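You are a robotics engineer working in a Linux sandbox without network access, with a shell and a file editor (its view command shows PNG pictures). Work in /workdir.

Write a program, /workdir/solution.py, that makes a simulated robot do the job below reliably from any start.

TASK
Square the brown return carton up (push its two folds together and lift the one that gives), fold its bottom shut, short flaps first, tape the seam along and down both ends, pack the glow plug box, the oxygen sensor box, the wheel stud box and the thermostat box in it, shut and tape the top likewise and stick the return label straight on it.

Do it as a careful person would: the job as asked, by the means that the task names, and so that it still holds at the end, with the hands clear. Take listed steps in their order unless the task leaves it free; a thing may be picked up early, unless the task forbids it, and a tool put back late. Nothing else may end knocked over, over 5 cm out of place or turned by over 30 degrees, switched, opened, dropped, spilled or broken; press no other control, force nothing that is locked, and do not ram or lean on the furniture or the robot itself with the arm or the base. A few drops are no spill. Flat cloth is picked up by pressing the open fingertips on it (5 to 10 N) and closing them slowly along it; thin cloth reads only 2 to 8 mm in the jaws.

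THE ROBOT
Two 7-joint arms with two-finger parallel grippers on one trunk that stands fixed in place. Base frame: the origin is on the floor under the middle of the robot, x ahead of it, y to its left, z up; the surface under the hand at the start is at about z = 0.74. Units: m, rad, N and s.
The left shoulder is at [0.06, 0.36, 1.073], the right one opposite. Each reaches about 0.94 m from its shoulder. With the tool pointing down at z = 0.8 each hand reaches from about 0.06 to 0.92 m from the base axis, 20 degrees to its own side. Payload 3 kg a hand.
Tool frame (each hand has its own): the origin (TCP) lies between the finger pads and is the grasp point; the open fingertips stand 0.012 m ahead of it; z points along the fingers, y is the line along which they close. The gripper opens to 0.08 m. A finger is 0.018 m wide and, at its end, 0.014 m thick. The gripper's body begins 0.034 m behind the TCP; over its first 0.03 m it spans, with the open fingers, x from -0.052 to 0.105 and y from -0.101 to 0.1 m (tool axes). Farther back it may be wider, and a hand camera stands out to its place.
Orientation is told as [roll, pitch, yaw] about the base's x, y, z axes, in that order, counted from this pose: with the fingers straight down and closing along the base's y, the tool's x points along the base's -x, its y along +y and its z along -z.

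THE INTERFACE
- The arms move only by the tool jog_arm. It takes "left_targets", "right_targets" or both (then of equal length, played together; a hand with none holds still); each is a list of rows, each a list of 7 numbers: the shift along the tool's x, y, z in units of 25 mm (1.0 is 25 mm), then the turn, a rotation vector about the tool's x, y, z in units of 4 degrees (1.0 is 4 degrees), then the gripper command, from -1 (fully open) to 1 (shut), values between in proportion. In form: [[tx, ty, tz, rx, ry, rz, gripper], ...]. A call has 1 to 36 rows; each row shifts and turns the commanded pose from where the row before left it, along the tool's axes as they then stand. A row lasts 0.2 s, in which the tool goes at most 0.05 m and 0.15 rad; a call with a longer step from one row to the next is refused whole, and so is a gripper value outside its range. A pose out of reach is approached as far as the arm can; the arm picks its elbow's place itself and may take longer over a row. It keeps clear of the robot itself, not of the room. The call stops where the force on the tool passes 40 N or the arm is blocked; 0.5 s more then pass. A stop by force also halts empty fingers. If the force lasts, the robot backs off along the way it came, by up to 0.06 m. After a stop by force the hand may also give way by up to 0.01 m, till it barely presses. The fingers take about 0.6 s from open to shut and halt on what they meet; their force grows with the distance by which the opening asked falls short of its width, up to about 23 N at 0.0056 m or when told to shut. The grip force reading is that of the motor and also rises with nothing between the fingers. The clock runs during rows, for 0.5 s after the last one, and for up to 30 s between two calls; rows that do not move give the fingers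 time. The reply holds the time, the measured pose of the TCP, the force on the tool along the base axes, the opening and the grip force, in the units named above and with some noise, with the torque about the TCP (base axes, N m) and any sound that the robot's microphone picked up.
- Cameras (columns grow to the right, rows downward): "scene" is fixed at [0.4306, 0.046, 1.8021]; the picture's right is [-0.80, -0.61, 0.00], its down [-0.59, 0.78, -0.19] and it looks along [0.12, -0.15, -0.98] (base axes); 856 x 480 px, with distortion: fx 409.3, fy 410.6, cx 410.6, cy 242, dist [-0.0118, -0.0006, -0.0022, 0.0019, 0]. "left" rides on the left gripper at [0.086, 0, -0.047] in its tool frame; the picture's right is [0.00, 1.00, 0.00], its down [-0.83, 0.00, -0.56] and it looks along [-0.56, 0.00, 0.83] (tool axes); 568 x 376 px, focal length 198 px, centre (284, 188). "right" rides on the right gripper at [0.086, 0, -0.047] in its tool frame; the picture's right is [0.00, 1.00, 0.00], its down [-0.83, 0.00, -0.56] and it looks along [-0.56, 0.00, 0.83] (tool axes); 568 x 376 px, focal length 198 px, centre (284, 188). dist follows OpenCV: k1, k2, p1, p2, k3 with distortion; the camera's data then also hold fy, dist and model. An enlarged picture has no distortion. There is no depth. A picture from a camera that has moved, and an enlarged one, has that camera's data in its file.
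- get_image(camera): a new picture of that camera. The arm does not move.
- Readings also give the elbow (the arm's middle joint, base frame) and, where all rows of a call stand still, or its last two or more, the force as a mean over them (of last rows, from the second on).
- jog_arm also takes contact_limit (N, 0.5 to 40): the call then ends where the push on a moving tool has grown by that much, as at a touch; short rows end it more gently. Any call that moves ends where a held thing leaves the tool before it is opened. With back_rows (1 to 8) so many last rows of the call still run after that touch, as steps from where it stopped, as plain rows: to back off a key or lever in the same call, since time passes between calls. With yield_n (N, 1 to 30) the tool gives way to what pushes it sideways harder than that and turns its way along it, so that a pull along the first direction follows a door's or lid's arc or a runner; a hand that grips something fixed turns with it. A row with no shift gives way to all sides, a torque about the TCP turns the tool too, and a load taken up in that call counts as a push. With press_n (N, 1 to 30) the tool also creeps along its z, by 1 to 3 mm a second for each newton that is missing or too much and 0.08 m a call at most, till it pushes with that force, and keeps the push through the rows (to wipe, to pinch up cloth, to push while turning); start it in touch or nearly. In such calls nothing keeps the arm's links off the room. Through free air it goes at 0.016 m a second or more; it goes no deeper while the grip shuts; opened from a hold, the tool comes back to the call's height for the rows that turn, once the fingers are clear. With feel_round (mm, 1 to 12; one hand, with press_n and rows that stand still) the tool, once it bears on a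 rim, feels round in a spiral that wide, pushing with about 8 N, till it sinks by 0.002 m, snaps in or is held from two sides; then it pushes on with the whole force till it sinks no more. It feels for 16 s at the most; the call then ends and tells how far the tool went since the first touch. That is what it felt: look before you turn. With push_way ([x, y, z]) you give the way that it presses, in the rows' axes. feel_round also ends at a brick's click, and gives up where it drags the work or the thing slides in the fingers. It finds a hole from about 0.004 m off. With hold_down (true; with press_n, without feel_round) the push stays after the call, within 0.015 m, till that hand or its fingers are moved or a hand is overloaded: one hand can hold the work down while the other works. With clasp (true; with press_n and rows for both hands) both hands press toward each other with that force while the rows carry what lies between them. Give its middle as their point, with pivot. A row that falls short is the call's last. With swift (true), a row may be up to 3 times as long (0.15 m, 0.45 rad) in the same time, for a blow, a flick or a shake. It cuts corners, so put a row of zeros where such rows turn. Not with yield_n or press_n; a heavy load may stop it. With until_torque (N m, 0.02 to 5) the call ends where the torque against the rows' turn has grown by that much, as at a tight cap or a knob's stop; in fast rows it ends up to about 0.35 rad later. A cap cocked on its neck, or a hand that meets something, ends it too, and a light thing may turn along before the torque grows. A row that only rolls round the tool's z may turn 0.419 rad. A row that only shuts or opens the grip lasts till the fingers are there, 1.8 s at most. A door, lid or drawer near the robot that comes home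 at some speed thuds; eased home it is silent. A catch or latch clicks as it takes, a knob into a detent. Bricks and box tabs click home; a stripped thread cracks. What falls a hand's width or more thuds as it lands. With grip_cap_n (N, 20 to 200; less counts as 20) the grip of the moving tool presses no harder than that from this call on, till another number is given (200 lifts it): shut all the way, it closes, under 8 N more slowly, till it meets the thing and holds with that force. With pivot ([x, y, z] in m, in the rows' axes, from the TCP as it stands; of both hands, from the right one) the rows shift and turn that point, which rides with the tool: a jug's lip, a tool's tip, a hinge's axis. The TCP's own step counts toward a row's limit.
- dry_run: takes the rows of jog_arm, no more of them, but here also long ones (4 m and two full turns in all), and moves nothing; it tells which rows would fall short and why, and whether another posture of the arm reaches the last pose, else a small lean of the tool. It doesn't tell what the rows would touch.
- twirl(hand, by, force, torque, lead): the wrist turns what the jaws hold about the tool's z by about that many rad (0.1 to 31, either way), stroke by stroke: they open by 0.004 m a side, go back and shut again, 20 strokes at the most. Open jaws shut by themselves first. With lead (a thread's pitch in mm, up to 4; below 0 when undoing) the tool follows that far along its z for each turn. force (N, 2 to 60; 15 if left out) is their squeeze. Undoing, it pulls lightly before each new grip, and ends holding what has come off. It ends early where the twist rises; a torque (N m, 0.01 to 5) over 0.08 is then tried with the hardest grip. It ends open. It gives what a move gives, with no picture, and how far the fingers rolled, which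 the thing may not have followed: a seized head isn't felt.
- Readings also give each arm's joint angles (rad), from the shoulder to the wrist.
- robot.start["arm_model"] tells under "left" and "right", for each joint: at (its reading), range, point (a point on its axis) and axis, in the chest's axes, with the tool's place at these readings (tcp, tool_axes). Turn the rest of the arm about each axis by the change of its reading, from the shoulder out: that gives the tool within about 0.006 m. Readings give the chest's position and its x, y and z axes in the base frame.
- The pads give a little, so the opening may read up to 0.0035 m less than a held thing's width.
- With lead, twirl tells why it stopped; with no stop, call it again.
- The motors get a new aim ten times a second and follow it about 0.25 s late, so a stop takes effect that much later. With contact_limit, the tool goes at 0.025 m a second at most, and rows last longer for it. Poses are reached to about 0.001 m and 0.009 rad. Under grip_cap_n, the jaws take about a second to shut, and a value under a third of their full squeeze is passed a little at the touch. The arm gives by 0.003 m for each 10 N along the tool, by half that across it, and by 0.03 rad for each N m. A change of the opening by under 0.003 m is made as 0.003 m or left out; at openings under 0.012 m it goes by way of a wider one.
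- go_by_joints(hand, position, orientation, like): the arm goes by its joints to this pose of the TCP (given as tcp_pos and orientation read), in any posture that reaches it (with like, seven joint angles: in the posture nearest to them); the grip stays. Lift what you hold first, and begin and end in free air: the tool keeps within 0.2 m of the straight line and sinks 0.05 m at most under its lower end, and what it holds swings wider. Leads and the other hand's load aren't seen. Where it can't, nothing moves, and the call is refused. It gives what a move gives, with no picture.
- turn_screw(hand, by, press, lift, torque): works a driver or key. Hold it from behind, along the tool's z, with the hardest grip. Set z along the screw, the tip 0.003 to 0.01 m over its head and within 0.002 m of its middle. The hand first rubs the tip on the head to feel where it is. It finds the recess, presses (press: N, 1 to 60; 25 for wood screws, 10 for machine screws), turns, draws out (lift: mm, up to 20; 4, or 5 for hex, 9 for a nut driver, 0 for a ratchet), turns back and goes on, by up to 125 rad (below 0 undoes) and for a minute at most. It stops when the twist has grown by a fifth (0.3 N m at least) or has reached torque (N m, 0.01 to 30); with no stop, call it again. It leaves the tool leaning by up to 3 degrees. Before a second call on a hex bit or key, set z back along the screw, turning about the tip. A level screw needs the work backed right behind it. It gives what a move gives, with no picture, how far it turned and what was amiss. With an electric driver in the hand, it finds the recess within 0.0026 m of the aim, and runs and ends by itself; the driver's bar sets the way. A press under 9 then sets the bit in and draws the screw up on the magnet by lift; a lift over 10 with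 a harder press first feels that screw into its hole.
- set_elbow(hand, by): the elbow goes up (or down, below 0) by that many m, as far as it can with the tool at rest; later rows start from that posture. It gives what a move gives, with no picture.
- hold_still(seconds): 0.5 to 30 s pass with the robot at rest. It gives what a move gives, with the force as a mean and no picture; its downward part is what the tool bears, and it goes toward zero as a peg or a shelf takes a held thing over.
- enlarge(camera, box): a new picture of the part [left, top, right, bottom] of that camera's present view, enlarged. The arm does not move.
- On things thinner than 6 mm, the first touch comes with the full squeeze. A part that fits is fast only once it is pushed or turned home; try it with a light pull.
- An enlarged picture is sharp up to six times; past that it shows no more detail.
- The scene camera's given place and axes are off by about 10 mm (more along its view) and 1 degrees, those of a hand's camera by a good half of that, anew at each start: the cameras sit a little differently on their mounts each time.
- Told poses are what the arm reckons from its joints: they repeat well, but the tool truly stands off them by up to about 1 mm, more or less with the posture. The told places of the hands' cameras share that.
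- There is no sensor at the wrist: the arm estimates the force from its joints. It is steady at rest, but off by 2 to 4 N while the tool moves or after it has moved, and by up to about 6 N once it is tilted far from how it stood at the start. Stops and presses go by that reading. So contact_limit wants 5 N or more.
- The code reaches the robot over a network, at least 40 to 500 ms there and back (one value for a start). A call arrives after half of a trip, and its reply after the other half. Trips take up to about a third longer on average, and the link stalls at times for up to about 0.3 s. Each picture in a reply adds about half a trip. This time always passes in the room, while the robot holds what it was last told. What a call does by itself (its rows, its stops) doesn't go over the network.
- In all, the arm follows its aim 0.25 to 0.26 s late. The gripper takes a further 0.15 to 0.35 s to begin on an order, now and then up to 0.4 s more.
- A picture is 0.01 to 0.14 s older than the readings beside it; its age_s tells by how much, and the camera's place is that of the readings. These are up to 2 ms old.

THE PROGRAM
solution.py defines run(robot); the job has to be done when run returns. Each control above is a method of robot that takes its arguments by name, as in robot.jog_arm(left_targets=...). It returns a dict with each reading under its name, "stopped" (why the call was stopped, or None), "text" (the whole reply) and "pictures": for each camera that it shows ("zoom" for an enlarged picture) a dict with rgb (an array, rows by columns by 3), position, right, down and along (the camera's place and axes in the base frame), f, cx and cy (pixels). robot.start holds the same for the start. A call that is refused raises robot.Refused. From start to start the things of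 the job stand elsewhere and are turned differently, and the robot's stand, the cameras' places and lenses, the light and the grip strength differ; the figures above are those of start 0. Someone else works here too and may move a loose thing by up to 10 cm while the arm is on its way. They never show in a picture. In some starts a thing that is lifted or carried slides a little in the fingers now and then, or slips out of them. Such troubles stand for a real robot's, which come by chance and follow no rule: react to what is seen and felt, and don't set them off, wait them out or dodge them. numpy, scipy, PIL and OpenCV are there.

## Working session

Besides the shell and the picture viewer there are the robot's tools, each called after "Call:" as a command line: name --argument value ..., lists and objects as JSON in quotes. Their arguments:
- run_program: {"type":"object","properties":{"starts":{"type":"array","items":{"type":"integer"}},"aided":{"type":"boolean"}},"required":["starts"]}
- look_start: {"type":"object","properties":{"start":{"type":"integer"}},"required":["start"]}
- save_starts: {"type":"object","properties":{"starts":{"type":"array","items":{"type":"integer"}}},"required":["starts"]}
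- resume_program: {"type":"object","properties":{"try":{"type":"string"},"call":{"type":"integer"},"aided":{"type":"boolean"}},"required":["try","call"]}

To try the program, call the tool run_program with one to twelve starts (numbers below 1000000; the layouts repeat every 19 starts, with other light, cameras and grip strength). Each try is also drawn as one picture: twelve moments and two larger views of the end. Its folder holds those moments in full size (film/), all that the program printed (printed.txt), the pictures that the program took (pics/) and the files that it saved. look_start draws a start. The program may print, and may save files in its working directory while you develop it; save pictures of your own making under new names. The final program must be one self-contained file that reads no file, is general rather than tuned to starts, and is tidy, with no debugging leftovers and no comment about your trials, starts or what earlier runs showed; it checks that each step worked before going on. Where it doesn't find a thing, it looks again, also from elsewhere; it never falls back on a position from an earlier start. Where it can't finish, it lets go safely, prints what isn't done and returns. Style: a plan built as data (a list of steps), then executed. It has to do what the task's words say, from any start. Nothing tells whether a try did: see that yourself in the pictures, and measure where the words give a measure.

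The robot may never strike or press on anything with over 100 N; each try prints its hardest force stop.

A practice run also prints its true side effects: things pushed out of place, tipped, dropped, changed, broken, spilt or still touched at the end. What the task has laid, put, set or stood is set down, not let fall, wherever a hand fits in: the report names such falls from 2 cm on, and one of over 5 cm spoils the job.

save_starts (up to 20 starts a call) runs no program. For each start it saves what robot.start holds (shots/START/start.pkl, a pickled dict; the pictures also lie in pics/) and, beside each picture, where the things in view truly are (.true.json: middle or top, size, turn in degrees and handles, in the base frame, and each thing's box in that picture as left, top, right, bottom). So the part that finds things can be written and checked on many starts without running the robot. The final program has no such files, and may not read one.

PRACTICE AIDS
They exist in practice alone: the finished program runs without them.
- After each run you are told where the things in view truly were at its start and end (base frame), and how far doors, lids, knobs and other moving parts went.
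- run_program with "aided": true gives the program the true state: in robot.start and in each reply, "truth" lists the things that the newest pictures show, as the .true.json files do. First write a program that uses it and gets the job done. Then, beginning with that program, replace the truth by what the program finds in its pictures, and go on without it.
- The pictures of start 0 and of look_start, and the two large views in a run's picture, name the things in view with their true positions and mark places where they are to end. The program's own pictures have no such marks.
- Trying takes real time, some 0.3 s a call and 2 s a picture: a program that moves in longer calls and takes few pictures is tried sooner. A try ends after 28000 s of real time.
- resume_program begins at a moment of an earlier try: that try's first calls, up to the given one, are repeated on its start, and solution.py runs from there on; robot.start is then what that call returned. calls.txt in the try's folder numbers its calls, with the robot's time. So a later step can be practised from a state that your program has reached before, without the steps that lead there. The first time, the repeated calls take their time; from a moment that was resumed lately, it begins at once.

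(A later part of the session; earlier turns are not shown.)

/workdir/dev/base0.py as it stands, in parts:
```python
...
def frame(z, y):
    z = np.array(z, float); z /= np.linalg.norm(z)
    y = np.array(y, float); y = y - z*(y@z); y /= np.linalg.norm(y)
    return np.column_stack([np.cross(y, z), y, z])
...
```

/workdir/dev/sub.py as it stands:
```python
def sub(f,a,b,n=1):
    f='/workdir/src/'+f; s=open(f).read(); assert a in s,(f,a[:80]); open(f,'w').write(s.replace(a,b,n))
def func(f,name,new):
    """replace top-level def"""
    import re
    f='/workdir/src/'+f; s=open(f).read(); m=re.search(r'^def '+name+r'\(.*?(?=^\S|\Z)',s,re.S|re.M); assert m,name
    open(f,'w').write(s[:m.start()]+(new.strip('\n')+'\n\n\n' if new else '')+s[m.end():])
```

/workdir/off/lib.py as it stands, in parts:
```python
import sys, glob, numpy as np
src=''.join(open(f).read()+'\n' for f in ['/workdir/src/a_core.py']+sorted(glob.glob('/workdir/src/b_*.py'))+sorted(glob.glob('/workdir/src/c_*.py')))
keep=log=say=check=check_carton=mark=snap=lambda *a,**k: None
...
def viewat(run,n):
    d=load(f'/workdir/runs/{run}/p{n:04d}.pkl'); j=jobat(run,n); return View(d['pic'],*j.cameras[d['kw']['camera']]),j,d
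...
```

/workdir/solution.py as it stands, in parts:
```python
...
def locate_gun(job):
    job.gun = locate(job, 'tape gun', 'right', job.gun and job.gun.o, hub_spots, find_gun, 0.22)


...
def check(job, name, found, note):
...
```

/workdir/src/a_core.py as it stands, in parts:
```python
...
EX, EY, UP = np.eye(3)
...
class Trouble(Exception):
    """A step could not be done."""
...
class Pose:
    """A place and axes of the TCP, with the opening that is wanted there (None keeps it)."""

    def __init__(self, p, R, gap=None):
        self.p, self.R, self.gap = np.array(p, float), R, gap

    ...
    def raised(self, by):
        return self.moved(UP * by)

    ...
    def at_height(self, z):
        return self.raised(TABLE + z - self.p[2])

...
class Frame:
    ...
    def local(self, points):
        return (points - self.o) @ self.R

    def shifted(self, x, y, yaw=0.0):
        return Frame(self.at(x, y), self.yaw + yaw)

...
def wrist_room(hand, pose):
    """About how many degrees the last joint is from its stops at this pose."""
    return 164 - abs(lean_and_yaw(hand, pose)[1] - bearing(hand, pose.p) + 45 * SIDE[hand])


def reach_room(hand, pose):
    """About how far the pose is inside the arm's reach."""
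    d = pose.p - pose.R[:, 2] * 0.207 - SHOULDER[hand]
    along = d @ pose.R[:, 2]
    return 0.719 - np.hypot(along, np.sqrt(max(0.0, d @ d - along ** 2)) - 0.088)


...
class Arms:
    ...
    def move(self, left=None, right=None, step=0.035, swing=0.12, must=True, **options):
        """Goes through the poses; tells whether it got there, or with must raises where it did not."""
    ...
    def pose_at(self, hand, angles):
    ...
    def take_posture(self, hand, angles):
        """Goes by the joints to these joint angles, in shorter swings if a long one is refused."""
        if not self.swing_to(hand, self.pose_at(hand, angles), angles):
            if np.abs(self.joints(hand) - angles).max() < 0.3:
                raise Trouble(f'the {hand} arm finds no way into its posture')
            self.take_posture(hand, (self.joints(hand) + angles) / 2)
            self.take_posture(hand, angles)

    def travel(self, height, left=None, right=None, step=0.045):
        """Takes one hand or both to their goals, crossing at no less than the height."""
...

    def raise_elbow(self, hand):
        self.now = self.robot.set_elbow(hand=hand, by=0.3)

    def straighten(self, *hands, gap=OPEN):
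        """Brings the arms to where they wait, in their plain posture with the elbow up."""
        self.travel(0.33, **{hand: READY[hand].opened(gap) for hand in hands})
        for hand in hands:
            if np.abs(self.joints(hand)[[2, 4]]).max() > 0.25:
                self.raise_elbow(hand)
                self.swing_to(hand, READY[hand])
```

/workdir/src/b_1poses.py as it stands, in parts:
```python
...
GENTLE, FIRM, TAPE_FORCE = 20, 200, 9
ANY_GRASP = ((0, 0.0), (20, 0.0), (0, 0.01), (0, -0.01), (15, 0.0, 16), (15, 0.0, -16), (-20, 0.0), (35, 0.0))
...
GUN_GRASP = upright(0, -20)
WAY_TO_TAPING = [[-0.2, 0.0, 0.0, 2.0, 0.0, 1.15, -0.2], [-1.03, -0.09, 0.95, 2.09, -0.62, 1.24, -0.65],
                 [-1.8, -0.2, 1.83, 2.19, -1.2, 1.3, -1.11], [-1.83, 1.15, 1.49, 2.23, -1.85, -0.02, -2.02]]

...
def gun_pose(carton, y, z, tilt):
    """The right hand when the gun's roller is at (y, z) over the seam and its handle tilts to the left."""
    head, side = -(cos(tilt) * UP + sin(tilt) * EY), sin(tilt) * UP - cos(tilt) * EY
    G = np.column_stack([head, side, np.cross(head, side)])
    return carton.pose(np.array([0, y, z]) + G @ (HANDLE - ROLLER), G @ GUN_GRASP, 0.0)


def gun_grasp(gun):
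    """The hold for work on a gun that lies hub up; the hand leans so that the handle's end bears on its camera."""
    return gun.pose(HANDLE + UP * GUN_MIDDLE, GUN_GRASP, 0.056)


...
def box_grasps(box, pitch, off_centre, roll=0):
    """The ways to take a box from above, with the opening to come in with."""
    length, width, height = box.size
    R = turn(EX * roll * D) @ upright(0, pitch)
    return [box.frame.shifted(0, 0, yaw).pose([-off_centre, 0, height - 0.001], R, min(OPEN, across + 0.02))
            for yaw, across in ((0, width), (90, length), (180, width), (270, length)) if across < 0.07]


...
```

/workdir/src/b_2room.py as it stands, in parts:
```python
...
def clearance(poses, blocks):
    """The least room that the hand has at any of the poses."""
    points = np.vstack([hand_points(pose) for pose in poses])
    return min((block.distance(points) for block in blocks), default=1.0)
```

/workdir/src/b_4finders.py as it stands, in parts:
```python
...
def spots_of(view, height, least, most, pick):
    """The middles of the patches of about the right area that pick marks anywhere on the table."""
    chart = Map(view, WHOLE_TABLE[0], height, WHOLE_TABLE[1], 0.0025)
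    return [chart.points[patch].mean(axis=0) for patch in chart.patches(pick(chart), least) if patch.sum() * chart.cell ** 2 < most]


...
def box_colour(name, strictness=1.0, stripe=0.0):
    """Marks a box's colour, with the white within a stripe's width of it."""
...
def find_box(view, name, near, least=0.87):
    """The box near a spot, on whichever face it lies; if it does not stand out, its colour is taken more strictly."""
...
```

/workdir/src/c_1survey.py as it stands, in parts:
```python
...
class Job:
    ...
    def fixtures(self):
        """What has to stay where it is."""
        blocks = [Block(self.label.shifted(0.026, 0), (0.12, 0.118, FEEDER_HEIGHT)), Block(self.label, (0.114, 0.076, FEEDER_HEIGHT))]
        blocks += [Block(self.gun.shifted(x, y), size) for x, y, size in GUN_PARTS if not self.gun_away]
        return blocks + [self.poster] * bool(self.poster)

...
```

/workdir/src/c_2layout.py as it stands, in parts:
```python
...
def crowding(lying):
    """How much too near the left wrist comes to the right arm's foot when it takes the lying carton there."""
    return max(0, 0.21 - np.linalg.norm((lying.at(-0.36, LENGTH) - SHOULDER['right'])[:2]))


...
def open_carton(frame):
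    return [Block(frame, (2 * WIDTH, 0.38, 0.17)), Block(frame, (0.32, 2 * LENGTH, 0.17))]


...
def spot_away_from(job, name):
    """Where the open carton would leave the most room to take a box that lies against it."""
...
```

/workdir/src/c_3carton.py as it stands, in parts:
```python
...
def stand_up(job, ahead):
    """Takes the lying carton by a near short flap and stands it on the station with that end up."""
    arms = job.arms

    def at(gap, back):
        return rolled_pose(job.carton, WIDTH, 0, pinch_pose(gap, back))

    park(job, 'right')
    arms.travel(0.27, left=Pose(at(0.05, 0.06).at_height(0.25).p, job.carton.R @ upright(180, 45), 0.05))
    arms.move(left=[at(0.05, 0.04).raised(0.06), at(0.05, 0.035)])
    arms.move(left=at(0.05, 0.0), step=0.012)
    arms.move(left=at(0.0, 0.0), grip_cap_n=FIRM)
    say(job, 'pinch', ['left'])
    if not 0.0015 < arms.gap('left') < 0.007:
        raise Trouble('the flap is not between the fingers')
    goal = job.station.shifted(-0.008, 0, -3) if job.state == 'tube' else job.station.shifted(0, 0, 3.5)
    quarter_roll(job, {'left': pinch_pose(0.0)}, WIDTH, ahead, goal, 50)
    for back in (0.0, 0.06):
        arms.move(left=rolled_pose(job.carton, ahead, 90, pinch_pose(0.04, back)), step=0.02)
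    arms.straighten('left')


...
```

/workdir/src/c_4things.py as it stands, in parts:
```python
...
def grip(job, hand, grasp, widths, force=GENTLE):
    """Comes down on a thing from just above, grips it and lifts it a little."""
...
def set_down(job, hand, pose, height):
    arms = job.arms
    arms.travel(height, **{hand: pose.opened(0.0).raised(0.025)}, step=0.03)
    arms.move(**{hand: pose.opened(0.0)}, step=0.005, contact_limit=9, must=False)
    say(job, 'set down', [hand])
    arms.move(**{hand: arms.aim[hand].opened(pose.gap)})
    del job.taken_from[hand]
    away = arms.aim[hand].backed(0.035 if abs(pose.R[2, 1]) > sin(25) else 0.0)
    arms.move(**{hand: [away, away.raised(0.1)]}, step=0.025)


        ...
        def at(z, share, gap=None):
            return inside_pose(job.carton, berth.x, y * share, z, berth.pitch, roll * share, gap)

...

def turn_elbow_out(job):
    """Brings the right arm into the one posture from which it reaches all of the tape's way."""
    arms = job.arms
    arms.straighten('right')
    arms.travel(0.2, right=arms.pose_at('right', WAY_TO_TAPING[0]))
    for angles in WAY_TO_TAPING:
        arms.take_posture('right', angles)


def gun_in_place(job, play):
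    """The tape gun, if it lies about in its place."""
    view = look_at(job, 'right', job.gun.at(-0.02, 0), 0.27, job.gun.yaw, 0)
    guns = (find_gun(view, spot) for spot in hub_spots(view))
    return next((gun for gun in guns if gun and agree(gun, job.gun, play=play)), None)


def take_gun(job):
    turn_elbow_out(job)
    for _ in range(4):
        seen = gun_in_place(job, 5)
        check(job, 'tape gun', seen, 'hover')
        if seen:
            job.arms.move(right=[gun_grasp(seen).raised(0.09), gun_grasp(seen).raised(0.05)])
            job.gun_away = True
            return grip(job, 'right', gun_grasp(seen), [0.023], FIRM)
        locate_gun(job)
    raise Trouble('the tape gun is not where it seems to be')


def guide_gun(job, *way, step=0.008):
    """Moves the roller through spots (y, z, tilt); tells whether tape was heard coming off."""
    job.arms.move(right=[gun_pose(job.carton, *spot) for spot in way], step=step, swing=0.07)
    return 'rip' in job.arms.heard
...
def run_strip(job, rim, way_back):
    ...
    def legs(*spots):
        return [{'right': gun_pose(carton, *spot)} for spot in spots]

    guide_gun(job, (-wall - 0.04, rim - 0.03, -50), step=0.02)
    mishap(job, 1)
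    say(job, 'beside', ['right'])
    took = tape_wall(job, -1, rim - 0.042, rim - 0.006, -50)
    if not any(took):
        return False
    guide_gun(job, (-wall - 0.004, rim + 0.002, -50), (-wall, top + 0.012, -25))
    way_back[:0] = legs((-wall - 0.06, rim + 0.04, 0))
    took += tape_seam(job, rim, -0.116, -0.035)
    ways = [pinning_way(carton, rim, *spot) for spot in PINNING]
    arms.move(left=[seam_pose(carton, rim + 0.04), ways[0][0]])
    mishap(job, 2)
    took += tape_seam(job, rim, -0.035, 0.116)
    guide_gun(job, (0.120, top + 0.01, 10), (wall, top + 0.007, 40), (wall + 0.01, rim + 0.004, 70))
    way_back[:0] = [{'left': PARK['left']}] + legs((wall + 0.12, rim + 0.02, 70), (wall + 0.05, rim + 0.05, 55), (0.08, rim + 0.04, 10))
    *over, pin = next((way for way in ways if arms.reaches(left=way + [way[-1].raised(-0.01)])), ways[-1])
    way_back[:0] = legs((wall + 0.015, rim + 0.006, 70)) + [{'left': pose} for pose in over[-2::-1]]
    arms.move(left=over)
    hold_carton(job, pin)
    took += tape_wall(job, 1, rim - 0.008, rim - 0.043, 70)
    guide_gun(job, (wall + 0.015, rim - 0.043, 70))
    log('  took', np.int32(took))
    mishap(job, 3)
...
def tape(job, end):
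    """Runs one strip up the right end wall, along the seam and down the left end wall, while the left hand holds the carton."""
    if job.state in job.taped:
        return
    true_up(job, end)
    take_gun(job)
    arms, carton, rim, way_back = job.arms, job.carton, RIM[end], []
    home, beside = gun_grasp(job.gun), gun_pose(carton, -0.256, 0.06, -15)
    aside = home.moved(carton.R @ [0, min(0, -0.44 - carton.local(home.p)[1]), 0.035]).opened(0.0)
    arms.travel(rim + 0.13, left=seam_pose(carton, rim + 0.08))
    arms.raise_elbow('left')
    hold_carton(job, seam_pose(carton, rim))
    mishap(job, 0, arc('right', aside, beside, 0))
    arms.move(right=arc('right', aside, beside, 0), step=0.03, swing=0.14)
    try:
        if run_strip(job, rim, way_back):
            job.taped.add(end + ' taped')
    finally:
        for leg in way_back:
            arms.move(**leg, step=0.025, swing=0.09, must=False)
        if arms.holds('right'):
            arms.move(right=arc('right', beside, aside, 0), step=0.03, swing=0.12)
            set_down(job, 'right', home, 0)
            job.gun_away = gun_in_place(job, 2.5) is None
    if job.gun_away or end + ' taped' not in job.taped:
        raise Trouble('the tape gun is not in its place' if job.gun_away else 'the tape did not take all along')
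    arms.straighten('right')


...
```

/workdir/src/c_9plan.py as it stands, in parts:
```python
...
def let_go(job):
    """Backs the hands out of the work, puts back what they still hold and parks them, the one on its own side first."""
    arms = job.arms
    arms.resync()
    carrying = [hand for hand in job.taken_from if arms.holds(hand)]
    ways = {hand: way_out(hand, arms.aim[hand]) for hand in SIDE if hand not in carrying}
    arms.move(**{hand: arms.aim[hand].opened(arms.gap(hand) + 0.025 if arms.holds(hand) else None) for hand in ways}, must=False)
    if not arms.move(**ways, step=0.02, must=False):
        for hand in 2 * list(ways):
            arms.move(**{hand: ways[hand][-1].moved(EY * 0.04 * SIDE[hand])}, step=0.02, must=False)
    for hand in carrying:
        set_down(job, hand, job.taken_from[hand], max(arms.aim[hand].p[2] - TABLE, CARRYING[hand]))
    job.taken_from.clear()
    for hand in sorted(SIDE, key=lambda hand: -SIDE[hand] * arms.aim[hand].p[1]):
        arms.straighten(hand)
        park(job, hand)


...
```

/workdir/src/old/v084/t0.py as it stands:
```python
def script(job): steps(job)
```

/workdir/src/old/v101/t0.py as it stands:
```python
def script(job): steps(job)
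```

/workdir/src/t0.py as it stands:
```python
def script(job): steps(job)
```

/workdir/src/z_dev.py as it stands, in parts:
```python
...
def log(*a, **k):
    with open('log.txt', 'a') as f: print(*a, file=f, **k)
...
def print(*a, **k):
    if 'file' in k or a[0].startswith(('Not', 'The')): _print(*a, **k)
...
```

View /workdir/view/a.png

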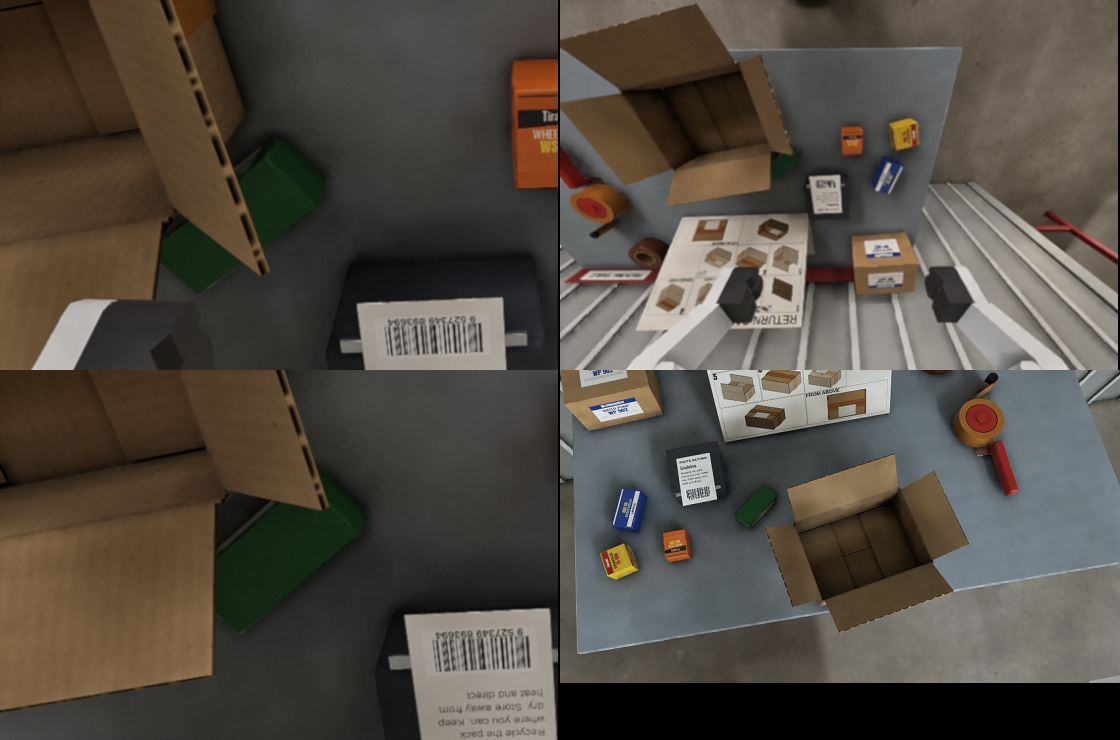

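```bash
cd /workdir; cat > off/k9.py <<'E'
exec(open('/workdir/off/lib.py').read())
v,j,d=viewat('102_start200',574); name='glow plug box'; j.taped=set()
v0,_,_=viewat('102_start200',573)
sp=spots_of(v0,0.04,0.0007,0.009,box_colour(name)); b=find_box(v,name,sp[0]); print(b.frame.o,b.frame.yaw,b.size, j.station.o, j.front, j.poster.frame.at(-0.1,0))
j.boxes[name]=b; j.carton=j.station.shifted(0.015,0.006,3); s=spot_away_from(j,name); print(j.station.local(s.o)); j.carton=s
for st in ANY_GRASP+((0,0.03),(0,-0.03),(-20,0.03),(-35,0)):
    for g in box_grasps(b,*st):
        print(st,'wrist %.0f reach %.3f'%(wrist_room('left',g),reach_room('left',g)),[int(clearance([g,g.raised(0.02)],[o])*1000) for o in [j.poster]+j.fixtures()[:2]+open_carton(s)])
E
python3 off/k9.py
```

```text
[ 0.76 -0.03  0.74] 128.7315770360468 [0.1  0.04 0.03] [ 0.62 -0.16  0.74] 0.49471208426224433 [ 0.96 -0.18  0.74]
[-0.01 -0.08  0.  ]
(0, 0.0) wrist 7 reach -0.003 [119, -13, 1, -13, -8]
(0, 0.0) wrist 141 reach -0.003 [119, -13, 1, -13, -8]
(20, 0.0) wrist 7 reach 0.050 [129, -23, -6, -19, 2]
(20, 0.0) wrist 141 reach -0.071 [109, -8, 12, -7, -34]
(0, 0.01) wrist 7 reach -0.012 [113, -10, 10, -8, -17]
(0, 0.01) wrist 142 reach 0.006 [125, -13, -6, -18, 0]
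(0, -0.01) wrist 6 reach 0.006 [125, -13, -6, -18, 0]
(0, -0.01) wrist 141 reach -0.012 [113, -10, 10, -8, -17]
(15, 0.0, 16) wrist 9 reach 0.018 [110, -27, -16, -7, 6]
(15, 0.0, 16) wrist 139 reach -0.036 [131, 14, 24, -20, -37]
(15, 0.0, -16) wrist 4 reach 0.053 [148, 0, 6, -27, -5]
(15, 0.0, -16) wrist 144 reach -0.077 [97, -15, 5, 3, -15]
(-20, 0.0) wrist 7 reach -0.071 [109, -8, 12, -7, -34]
(-20, 0.0) wrist 141 reach 0.050 [129, -23, -6, -19, 2]
(35, 0.0) wrist 7 reach 0.074 [137, -21, -11, -20, 12]
(35, 0.0) wrist 141 reach -0.126 [100, 0, 20, -2, -40]
(0, 0.03) wrist 7 reach -0.031 [101, 5, 26, 0, -34]
(0, 0.03) wrist 142 reach 0.024 [139, -12, -13, -9, 17]
(0, -0.03) wrist 6 reach 0.024 [139, -12, -13, -9, 17]
(0, -0.03) wrist 141 reach -0.031 [101, 5, 26, 0, -34]
(-20, 0.03) wrist 7 reach -0.099 [91, 15, 36, 7, -43]
(-20, 0.03) wrist 142 reach 0.076 [150, -8, -23, -19, 29]
(-35, 0) wrist 7 reach -0.126 [100, 0, 20, -2, -40]
(-35, 0) wrist 141 reach 0.074 [137, -21, -11, -20, 12]
```

```bash
cd /workdir; cat > dev/ST <<'E'
#!/usr/bin/env python3
import sys,glob,re,collections
C=collections.defaultdict(list); N=collections.Counter()
for f in sorted(sum((glob.glob(f'/workdir/runs/{a}*/log.txt') for a in sys.argv[1:]),[])):
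    step=None; s=f.split('start')[1].split('/')[0]
    for l in open(f):
        m=re.search(r'== (\d+) ',l)
        if m: step=int(m.group(1)); N[step]+=1
        if 'TROUBLE' in l and 'INJECTED' not in l:
            t=re.sub(r'[\d.]+','',l.split('TROUBLE')[1]).replace('a move was cut short: ','').replace(' out of reach, approached as far as the arm can','').replace('( is at the shoulder)','').strip()
            t=re.sub(r'[, ]+',' ',t)
            if s not in C[step,t[:62]]: C[step,t[:62]].append(s)
print(sorted(N.items()))
for k,v in sorted(C.items(),key=lambda kv:(kv[0][0] or 0,kv[0][1])): print(k[0],k[1],' '.join(v))
E
chmod +x dev/ST; dev/ST 088 089 09 101 102
```

```text
[(0, 87), (1, 82), (2, 82), (3, 64), (4, 61), (5, 60), (6, 60), (7, 60), (8, 42), (9, 42), (10, 42), (11, 42), (12, 40), (13, 37), (14, 36), (15, 34), (16, 34), (17, 30), (18, 26), (19, 17)]
2 stopped in row (right hand): the force on the tool changed by  154
2 the hand does not get at the tape gun 146
2 the tape gun is nowhere to be seen 141
2 there is nothing firm under the fingers 158
3 stopped in row (left hand): the arm was blocked (arm near the  158
3 stopped in row (left hand): the force on the tool changed by a 159
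3 stopped in row (left hand): the force on the tool passed its l 141
3 stopped in row (left hand): the held thing left the tool; the  144 162 174 164 166 170 179
3 the fingers did not get a proper hold 73 81 84 176 211
3 the oxygen sensor box was not where it had been seen 76 81
3 the thermostat box was not where it had been seen 81 179
3 the wheel stud box was not where it had been seen 84 86
3 there is no free place for the oxygen sensor box 72
3 there is no room to take the glow plug box 71 211
4 left hand: row (row : the arm would meet the robot's body; sho 174
4 the left hand finds no way to its goal 215
5 the carton is as it was 61 70
7 a swing was cut short: stopped (right hand): the held thing le 142 177
7 right hand: row (row : joint at its end ; short by m and rad) 199 201
7 right hand: row (row : the arm would meet the other arm; short 70
7 stopped in row (left hand): the force on the tool passed its l 166
7 stopped in row (right hand): the force on the tool passed its  165
7 stopped in row (right hand): the held thing left the tool; the 68 75 142 151 160 169 182 199 201 210
7 the right arm finds no way into its posture 73 74 75 76 77 84 86 90 91 92
7 the right hand finds no way to its goal 166
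7 the roller does not meet the carton where it should 164
7 the tape gun is not back in its place 160
7 the tape gun is nowhere to be seen 68 75 142 151 160 164 165 168 182
7 there is nothing firm under the fingers 160 182
8 left hand: row (row : joint at its end ; short by m and rad) 161
10 stopped in row (left hand): the force on the tool passed its l 177
11 stopped in row (left hand): the force on the tool changed by a 146
11 stopped in row (left hand): the held thing left the tool; the  171 201 210
11 the carton does not have the shape that it should 146
11 there is no room to take the glow plug box 167 200
12 stopped in row (left hand): the held thing left the tool; the  144 173 177 210
12 the carton does not have the shape that it should 144 145
12 the fingers did not get a proper hold 145
12 the oxygen sensor box does not show in the carton 70
12 the oxygen sensor box is nowhere to be seen 70
12 there is no room to take the oxygen sensor box 171
13 stopped in row (left hand): the force on the tool changed by a 158
13 stopped in row (left hand): the held thing left the tool; the  172 174
13 the carton does not have the shape that it should 158
14 stopped in row (left hand): the force on the tool changed by a 197
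14 stopped in row (left hand): the held thing left the tool; the  155 169 196
14 the carton does not have the shape that it should 155
14 the fingers did not get a proper hold 77
14 there is no room to take the thermostat box 169
16 left hand: row (row : the arm would meet the other arm; short  141 154 157
16 stopped in row (left hand): the force on the tool passed its l 61 69 141 154 157
16 stopped in row (right hand): the force on the tool passed its  69
17 left hand: row (row : joint at its end ; short by m and rad) 177
17 left hand: row (row : the arm would meet the other arm; short  61
17 right hand: row (row : joint at its end ; short by m and rad) 77
17 right hand: row (row : the arm would meet the other arm; short 82
17 stopped in row (right hand): the held thing left the tool; the 61
17 the carton is as it was 82
17 the right arm finds no way into its posture 77
18 left hand: row (row : the arm would meet the other arm; short  159 163
18 right hand: row (row : joint at its end ; short by m and rad) 199 201
18 stopped in row (left hand): the force on the tool passed its l 156
18 stopped in row (right hand): the force on the tool passed its  197 203 211
18 stopped in row (right hand): the held thing left the tool; the 173 176 170 199 201 204
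18 the carton does not have the shape that it should 156
18 the hand does not get at the tape gun 170
18 the right hand finds no way to its goal 196
18 the roller does not meet the carton where it should 196
18 the tape did not take all along 201
18 the tape gun is not back in its place 173
18 there is nothing firm under the fingers 172
```

```bash
cd /workdir; grep -B4 -A3 -m1 "passed its l" runs/*_start141/log.txt | cut -c1-170 | tail -9; cp -r src src_tmp; rm -rf src_tmp/old; mv src_tmp src/old/v102; cat > /tmp/e.py <<'E'
exec(open('/workdir/dev/sub.py').read())
sub('b_1poses.py','''WAY_TO_TAPING = [[-0.2, 0.0, 0.0, 2.0, 0.0, 1.15, -0.2], [-1.03, -0.09, 0.95, 2.09, -0.62, 1.24, -0.65],
                 [-1.8, -0.2, 1.83, 2.19, -1.2, 1.3, -1.11], [-1.83, 1.15, 1.49, 2.23, -1.85, -0.02, -2.02]]''',
'''WAY_TO_ELBOW_OUT = [[-0.16, 0.02, -0.1, 2.16, 0.0, 0.97, -0.26], [-1.6, 0.07, 1.35, 2.16, -0.09, 0.97, -0.2], [-1.64, 1.12, 1.75, 2.07, -1.09, 1.51, 0.46]]
ELBOW_OUT_HEIGHT = 1.22''')
func('c_4things.py','turn_elbow_out','''def turn_elbow_out(job):
    """Brings the right arm into the one posture from which it reaches all of the tape's way."""
    arms = job.arms
    arms.straighten('right')
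    arms.travel(0.2, right=arms.pose_at('right', WAY_TO_ELBOW_OUT[0]))
    for angles in WAY_TO_ELBOW_OUT:
        arms.take_posture('right', angles)
''')
sub('a_core.py','''    def raise_elbow(self, hand):
        self.now = self.robot.set_elbow(hand=hand, by=0.3)
''','''    def shift_elbow(self, hand, by=0.3):
        self.now = self.robot.set_elbow(hand=hand, by=float(by))
''')
sub('a_core.py','self.raise_elbow(hand)','self.shift_elbow(hand)')
sub('c_4things.py',"arms.raise_elbow('left')","arms.shift_elbow('left')")
func('c_4things.py','take_gun','''def take_gun(job):
    arms = job.arms
    for _ in range(4):
        turn_elbow_out(job)
        seen = gun_in_place(job, 5)
        check(job, 'tape gun', seen, 'hover')
        if seen:
            arms.shift_elbow('right', min(-0.01, ELBOW_OUT_HEIGHT - arms.now['right_elbow'][2]))
            arms.move(right=[gun_grasp(seen).raised(0.09), gun_grasp(seen).raised(0.05)])
            job.gun_away = True
            grip(job, 'right', gun_grasp(seen), [0.023], FIRM)
            job.taken_from['right'] = gun_grasp(job.gun)
            return
        locate_gun(job)
    raise Trouble('the tape gun is not where it seems to be')
''')
sub('c_4things.py',"gun_pose(carton, -0.256, 0.06, -15)","gun_pose(carton, -0.275, 0.055, 5)")
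sub('c_4things.py',"legs((-wall - 0.06, rim + 0.04, 0))","legs((-wall - 0.08, rim + 0.06, 0))")
sub('c_4things.py',"(wall + 0.05, rim + 0.05, 55), (0.08, rim + 0.04, 10))","(wall + 0.05, rim + 0.07, 55), (0.08, rim + 0.07, 10))")
sub('c_4things.py',"""    del job.taken_from[hand]
    away""","""    job.taken_from.pop(hand, None)
    away""")
sub('c_9plan.py',"""        set_down(job, hand, job.taken_from[hand], max(""","""        set_down(job, hand, job.taken_from.pop(hand), max(""")
sub('c_2layout.py',"max(0, 0.21 - np","max(0, 0.225 - np")
sub('c_3carton.py',"Pose(at(0.05, 0.06).at_height(0.25).p, job","Pose(at(0.05, 0.06).at_height(0.25).p + EY * 0.03, job")
E
cd src && python3 /tmp/e.py; cat /workdir/dev/sub.py
cat > /workdir/src/F <<'E'
#!/usr/bin/env python3
"""Final build: sources without the dev lines -> argv[1] (default solution.py)."""
import glob,re,sys,ast,os
os.chdir('/workdir/src')
text=''.join(open(f).read() for f in ['a_core.py']+sorted(glob.glob('b_*.py'))+sorted(glob.glob('c_*.py')))
DEV='say|snap|mark|log|check|check_carton|keep|tired|mishap'
text='\n'.join(l.rstrip() for l in text.split('\n') if not re.match(r'\s*(%s)\('%DEV,l))
text=re.sub(r'\n{4,}','\n\n\n',text).rstrip()+'\n'
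text=re.sub(r'\n+(# -{20,} [^\n]*)\n+',r'\n\n\n\1\n\n',text)
tree=ast.parse(text)
import builtins
defs={n.name for n in ast.walk(tree) if isinstance(n,(ast.FunctionDef,ast.ClassDef))}
stores={n.id for n in ast.walk(tree) if isinstance(n,ast.Name) and isinstance(n.ctx,ast.Store)}|{n.arg for n in ast.walk(tree) if isinstance(n,ast.arg)}|{(a.asname or a.name) for n in ast.walk(tree) if isinstance(n,(ast.Import,ast.ImportFrom)) for a in n.names}|{n.name for n in ast.walk(tree) if isinstance(n,ast.ExceptHandler)}
loads={n.id for n in ast.walk(tree) if isinstance(n,ast.Name) and isinstance(n.ctx,ast.Load)}; attrs={n.attr for n in ast.walk(tree) if isinstance(n,ast.Attribute)}
print('undefined',loads-defs-stores-set(dir(builtins)),'unused',(defs|stores)-loads-attrs-{'_','run','__init__',None})
for f in ast.walk(tree):
    if isinstance(f,ast.FunctionDef):
        s={n.id for n in ast.walk(f) if isinstance(n,ast.Name) and isinstance(n.ctx,ast.Store)}|{n.arg for n in ast.walk(f) if isinstance(n,ast.arg)}; l={n.id for n in ast.walk(f) if isinstance(n,ast.Name) and isinstance(n.ctx,ast.Load)}
        if s-l-{'_','self'}: print('  unused in',f.name,s-l-{'_','self'})
open(sys.argv[1] if len(sys.argv)>1 else '/workdir/solution.py','w').write(text); print(text.count('\n'),'lines, longest',max(map(len,text.split('\n'))))
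E
chmod +x /workdir/src/F; /workdir/src/F /tmp/final.py
```

```text
runs/095_start141/log.txt-#85 t=99 grip | l e=[1,-1,0] F=[2,1,2] g=41.2/17 @@ [0.5, 0.7, 0.1, 1.8, -0.6, 0.7, -1.0]
--
runs/096_start141/log.txt-== 0 check the cameras RESUME 1 t=1.1
runs/096_start141/log.txt-left 407 right 315 #32 t=35 before | l e=[-1,0,1] F=[0,2,1] g=23.8/0 @@ [0.7, 1.1, -0.6, 1.5, -0.8, -0.3, -0.3]
runs/096_start141/log.txt-    [ 1. -0. 75.] 0 [27.  1. 37.]
runs/096_start141/log.txt:#34   !jog_arm stopped in row 4 (left hand): F passed its limit at 55 N 
runs/096_start141/log.txt-~~~^^^^^
runs/096_start141/log.txt-  File "solution.py", line 1867, in script
runs/096_start141/log.txt-    arms.move(left=label_pose(label, -0.040, 0.075, 0.024), step=0.008); shot('in')
def sub(f,a,b,n=1):
    f='/workdir/src/'+f; s=open(f).read(); assert a in s,(f,a[:80]); open(f,'w').write(s.replace(a,b,n))
def func(f,name,new):
    """replace top-level def"""
    import re
    f='/workdir/src/'+f; s=open(f).read(); m=re.search(r'^def '+name+r'\(.*?(?=^\S|\Z)',s,re.S|re.M); assert m,name
    open(f,'w').write(s[:m.start()]+(new.strip('\n')+'\n\n\n' if new else '')+s[m.end():])
undefined set() unused set()
  unused in see_carton {'angles'}
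  unused in dab {'sunk'}
2043 lines, longest 166
```

```bash
cd /workdir; src/B t0.py
```

```text
(no output)
```

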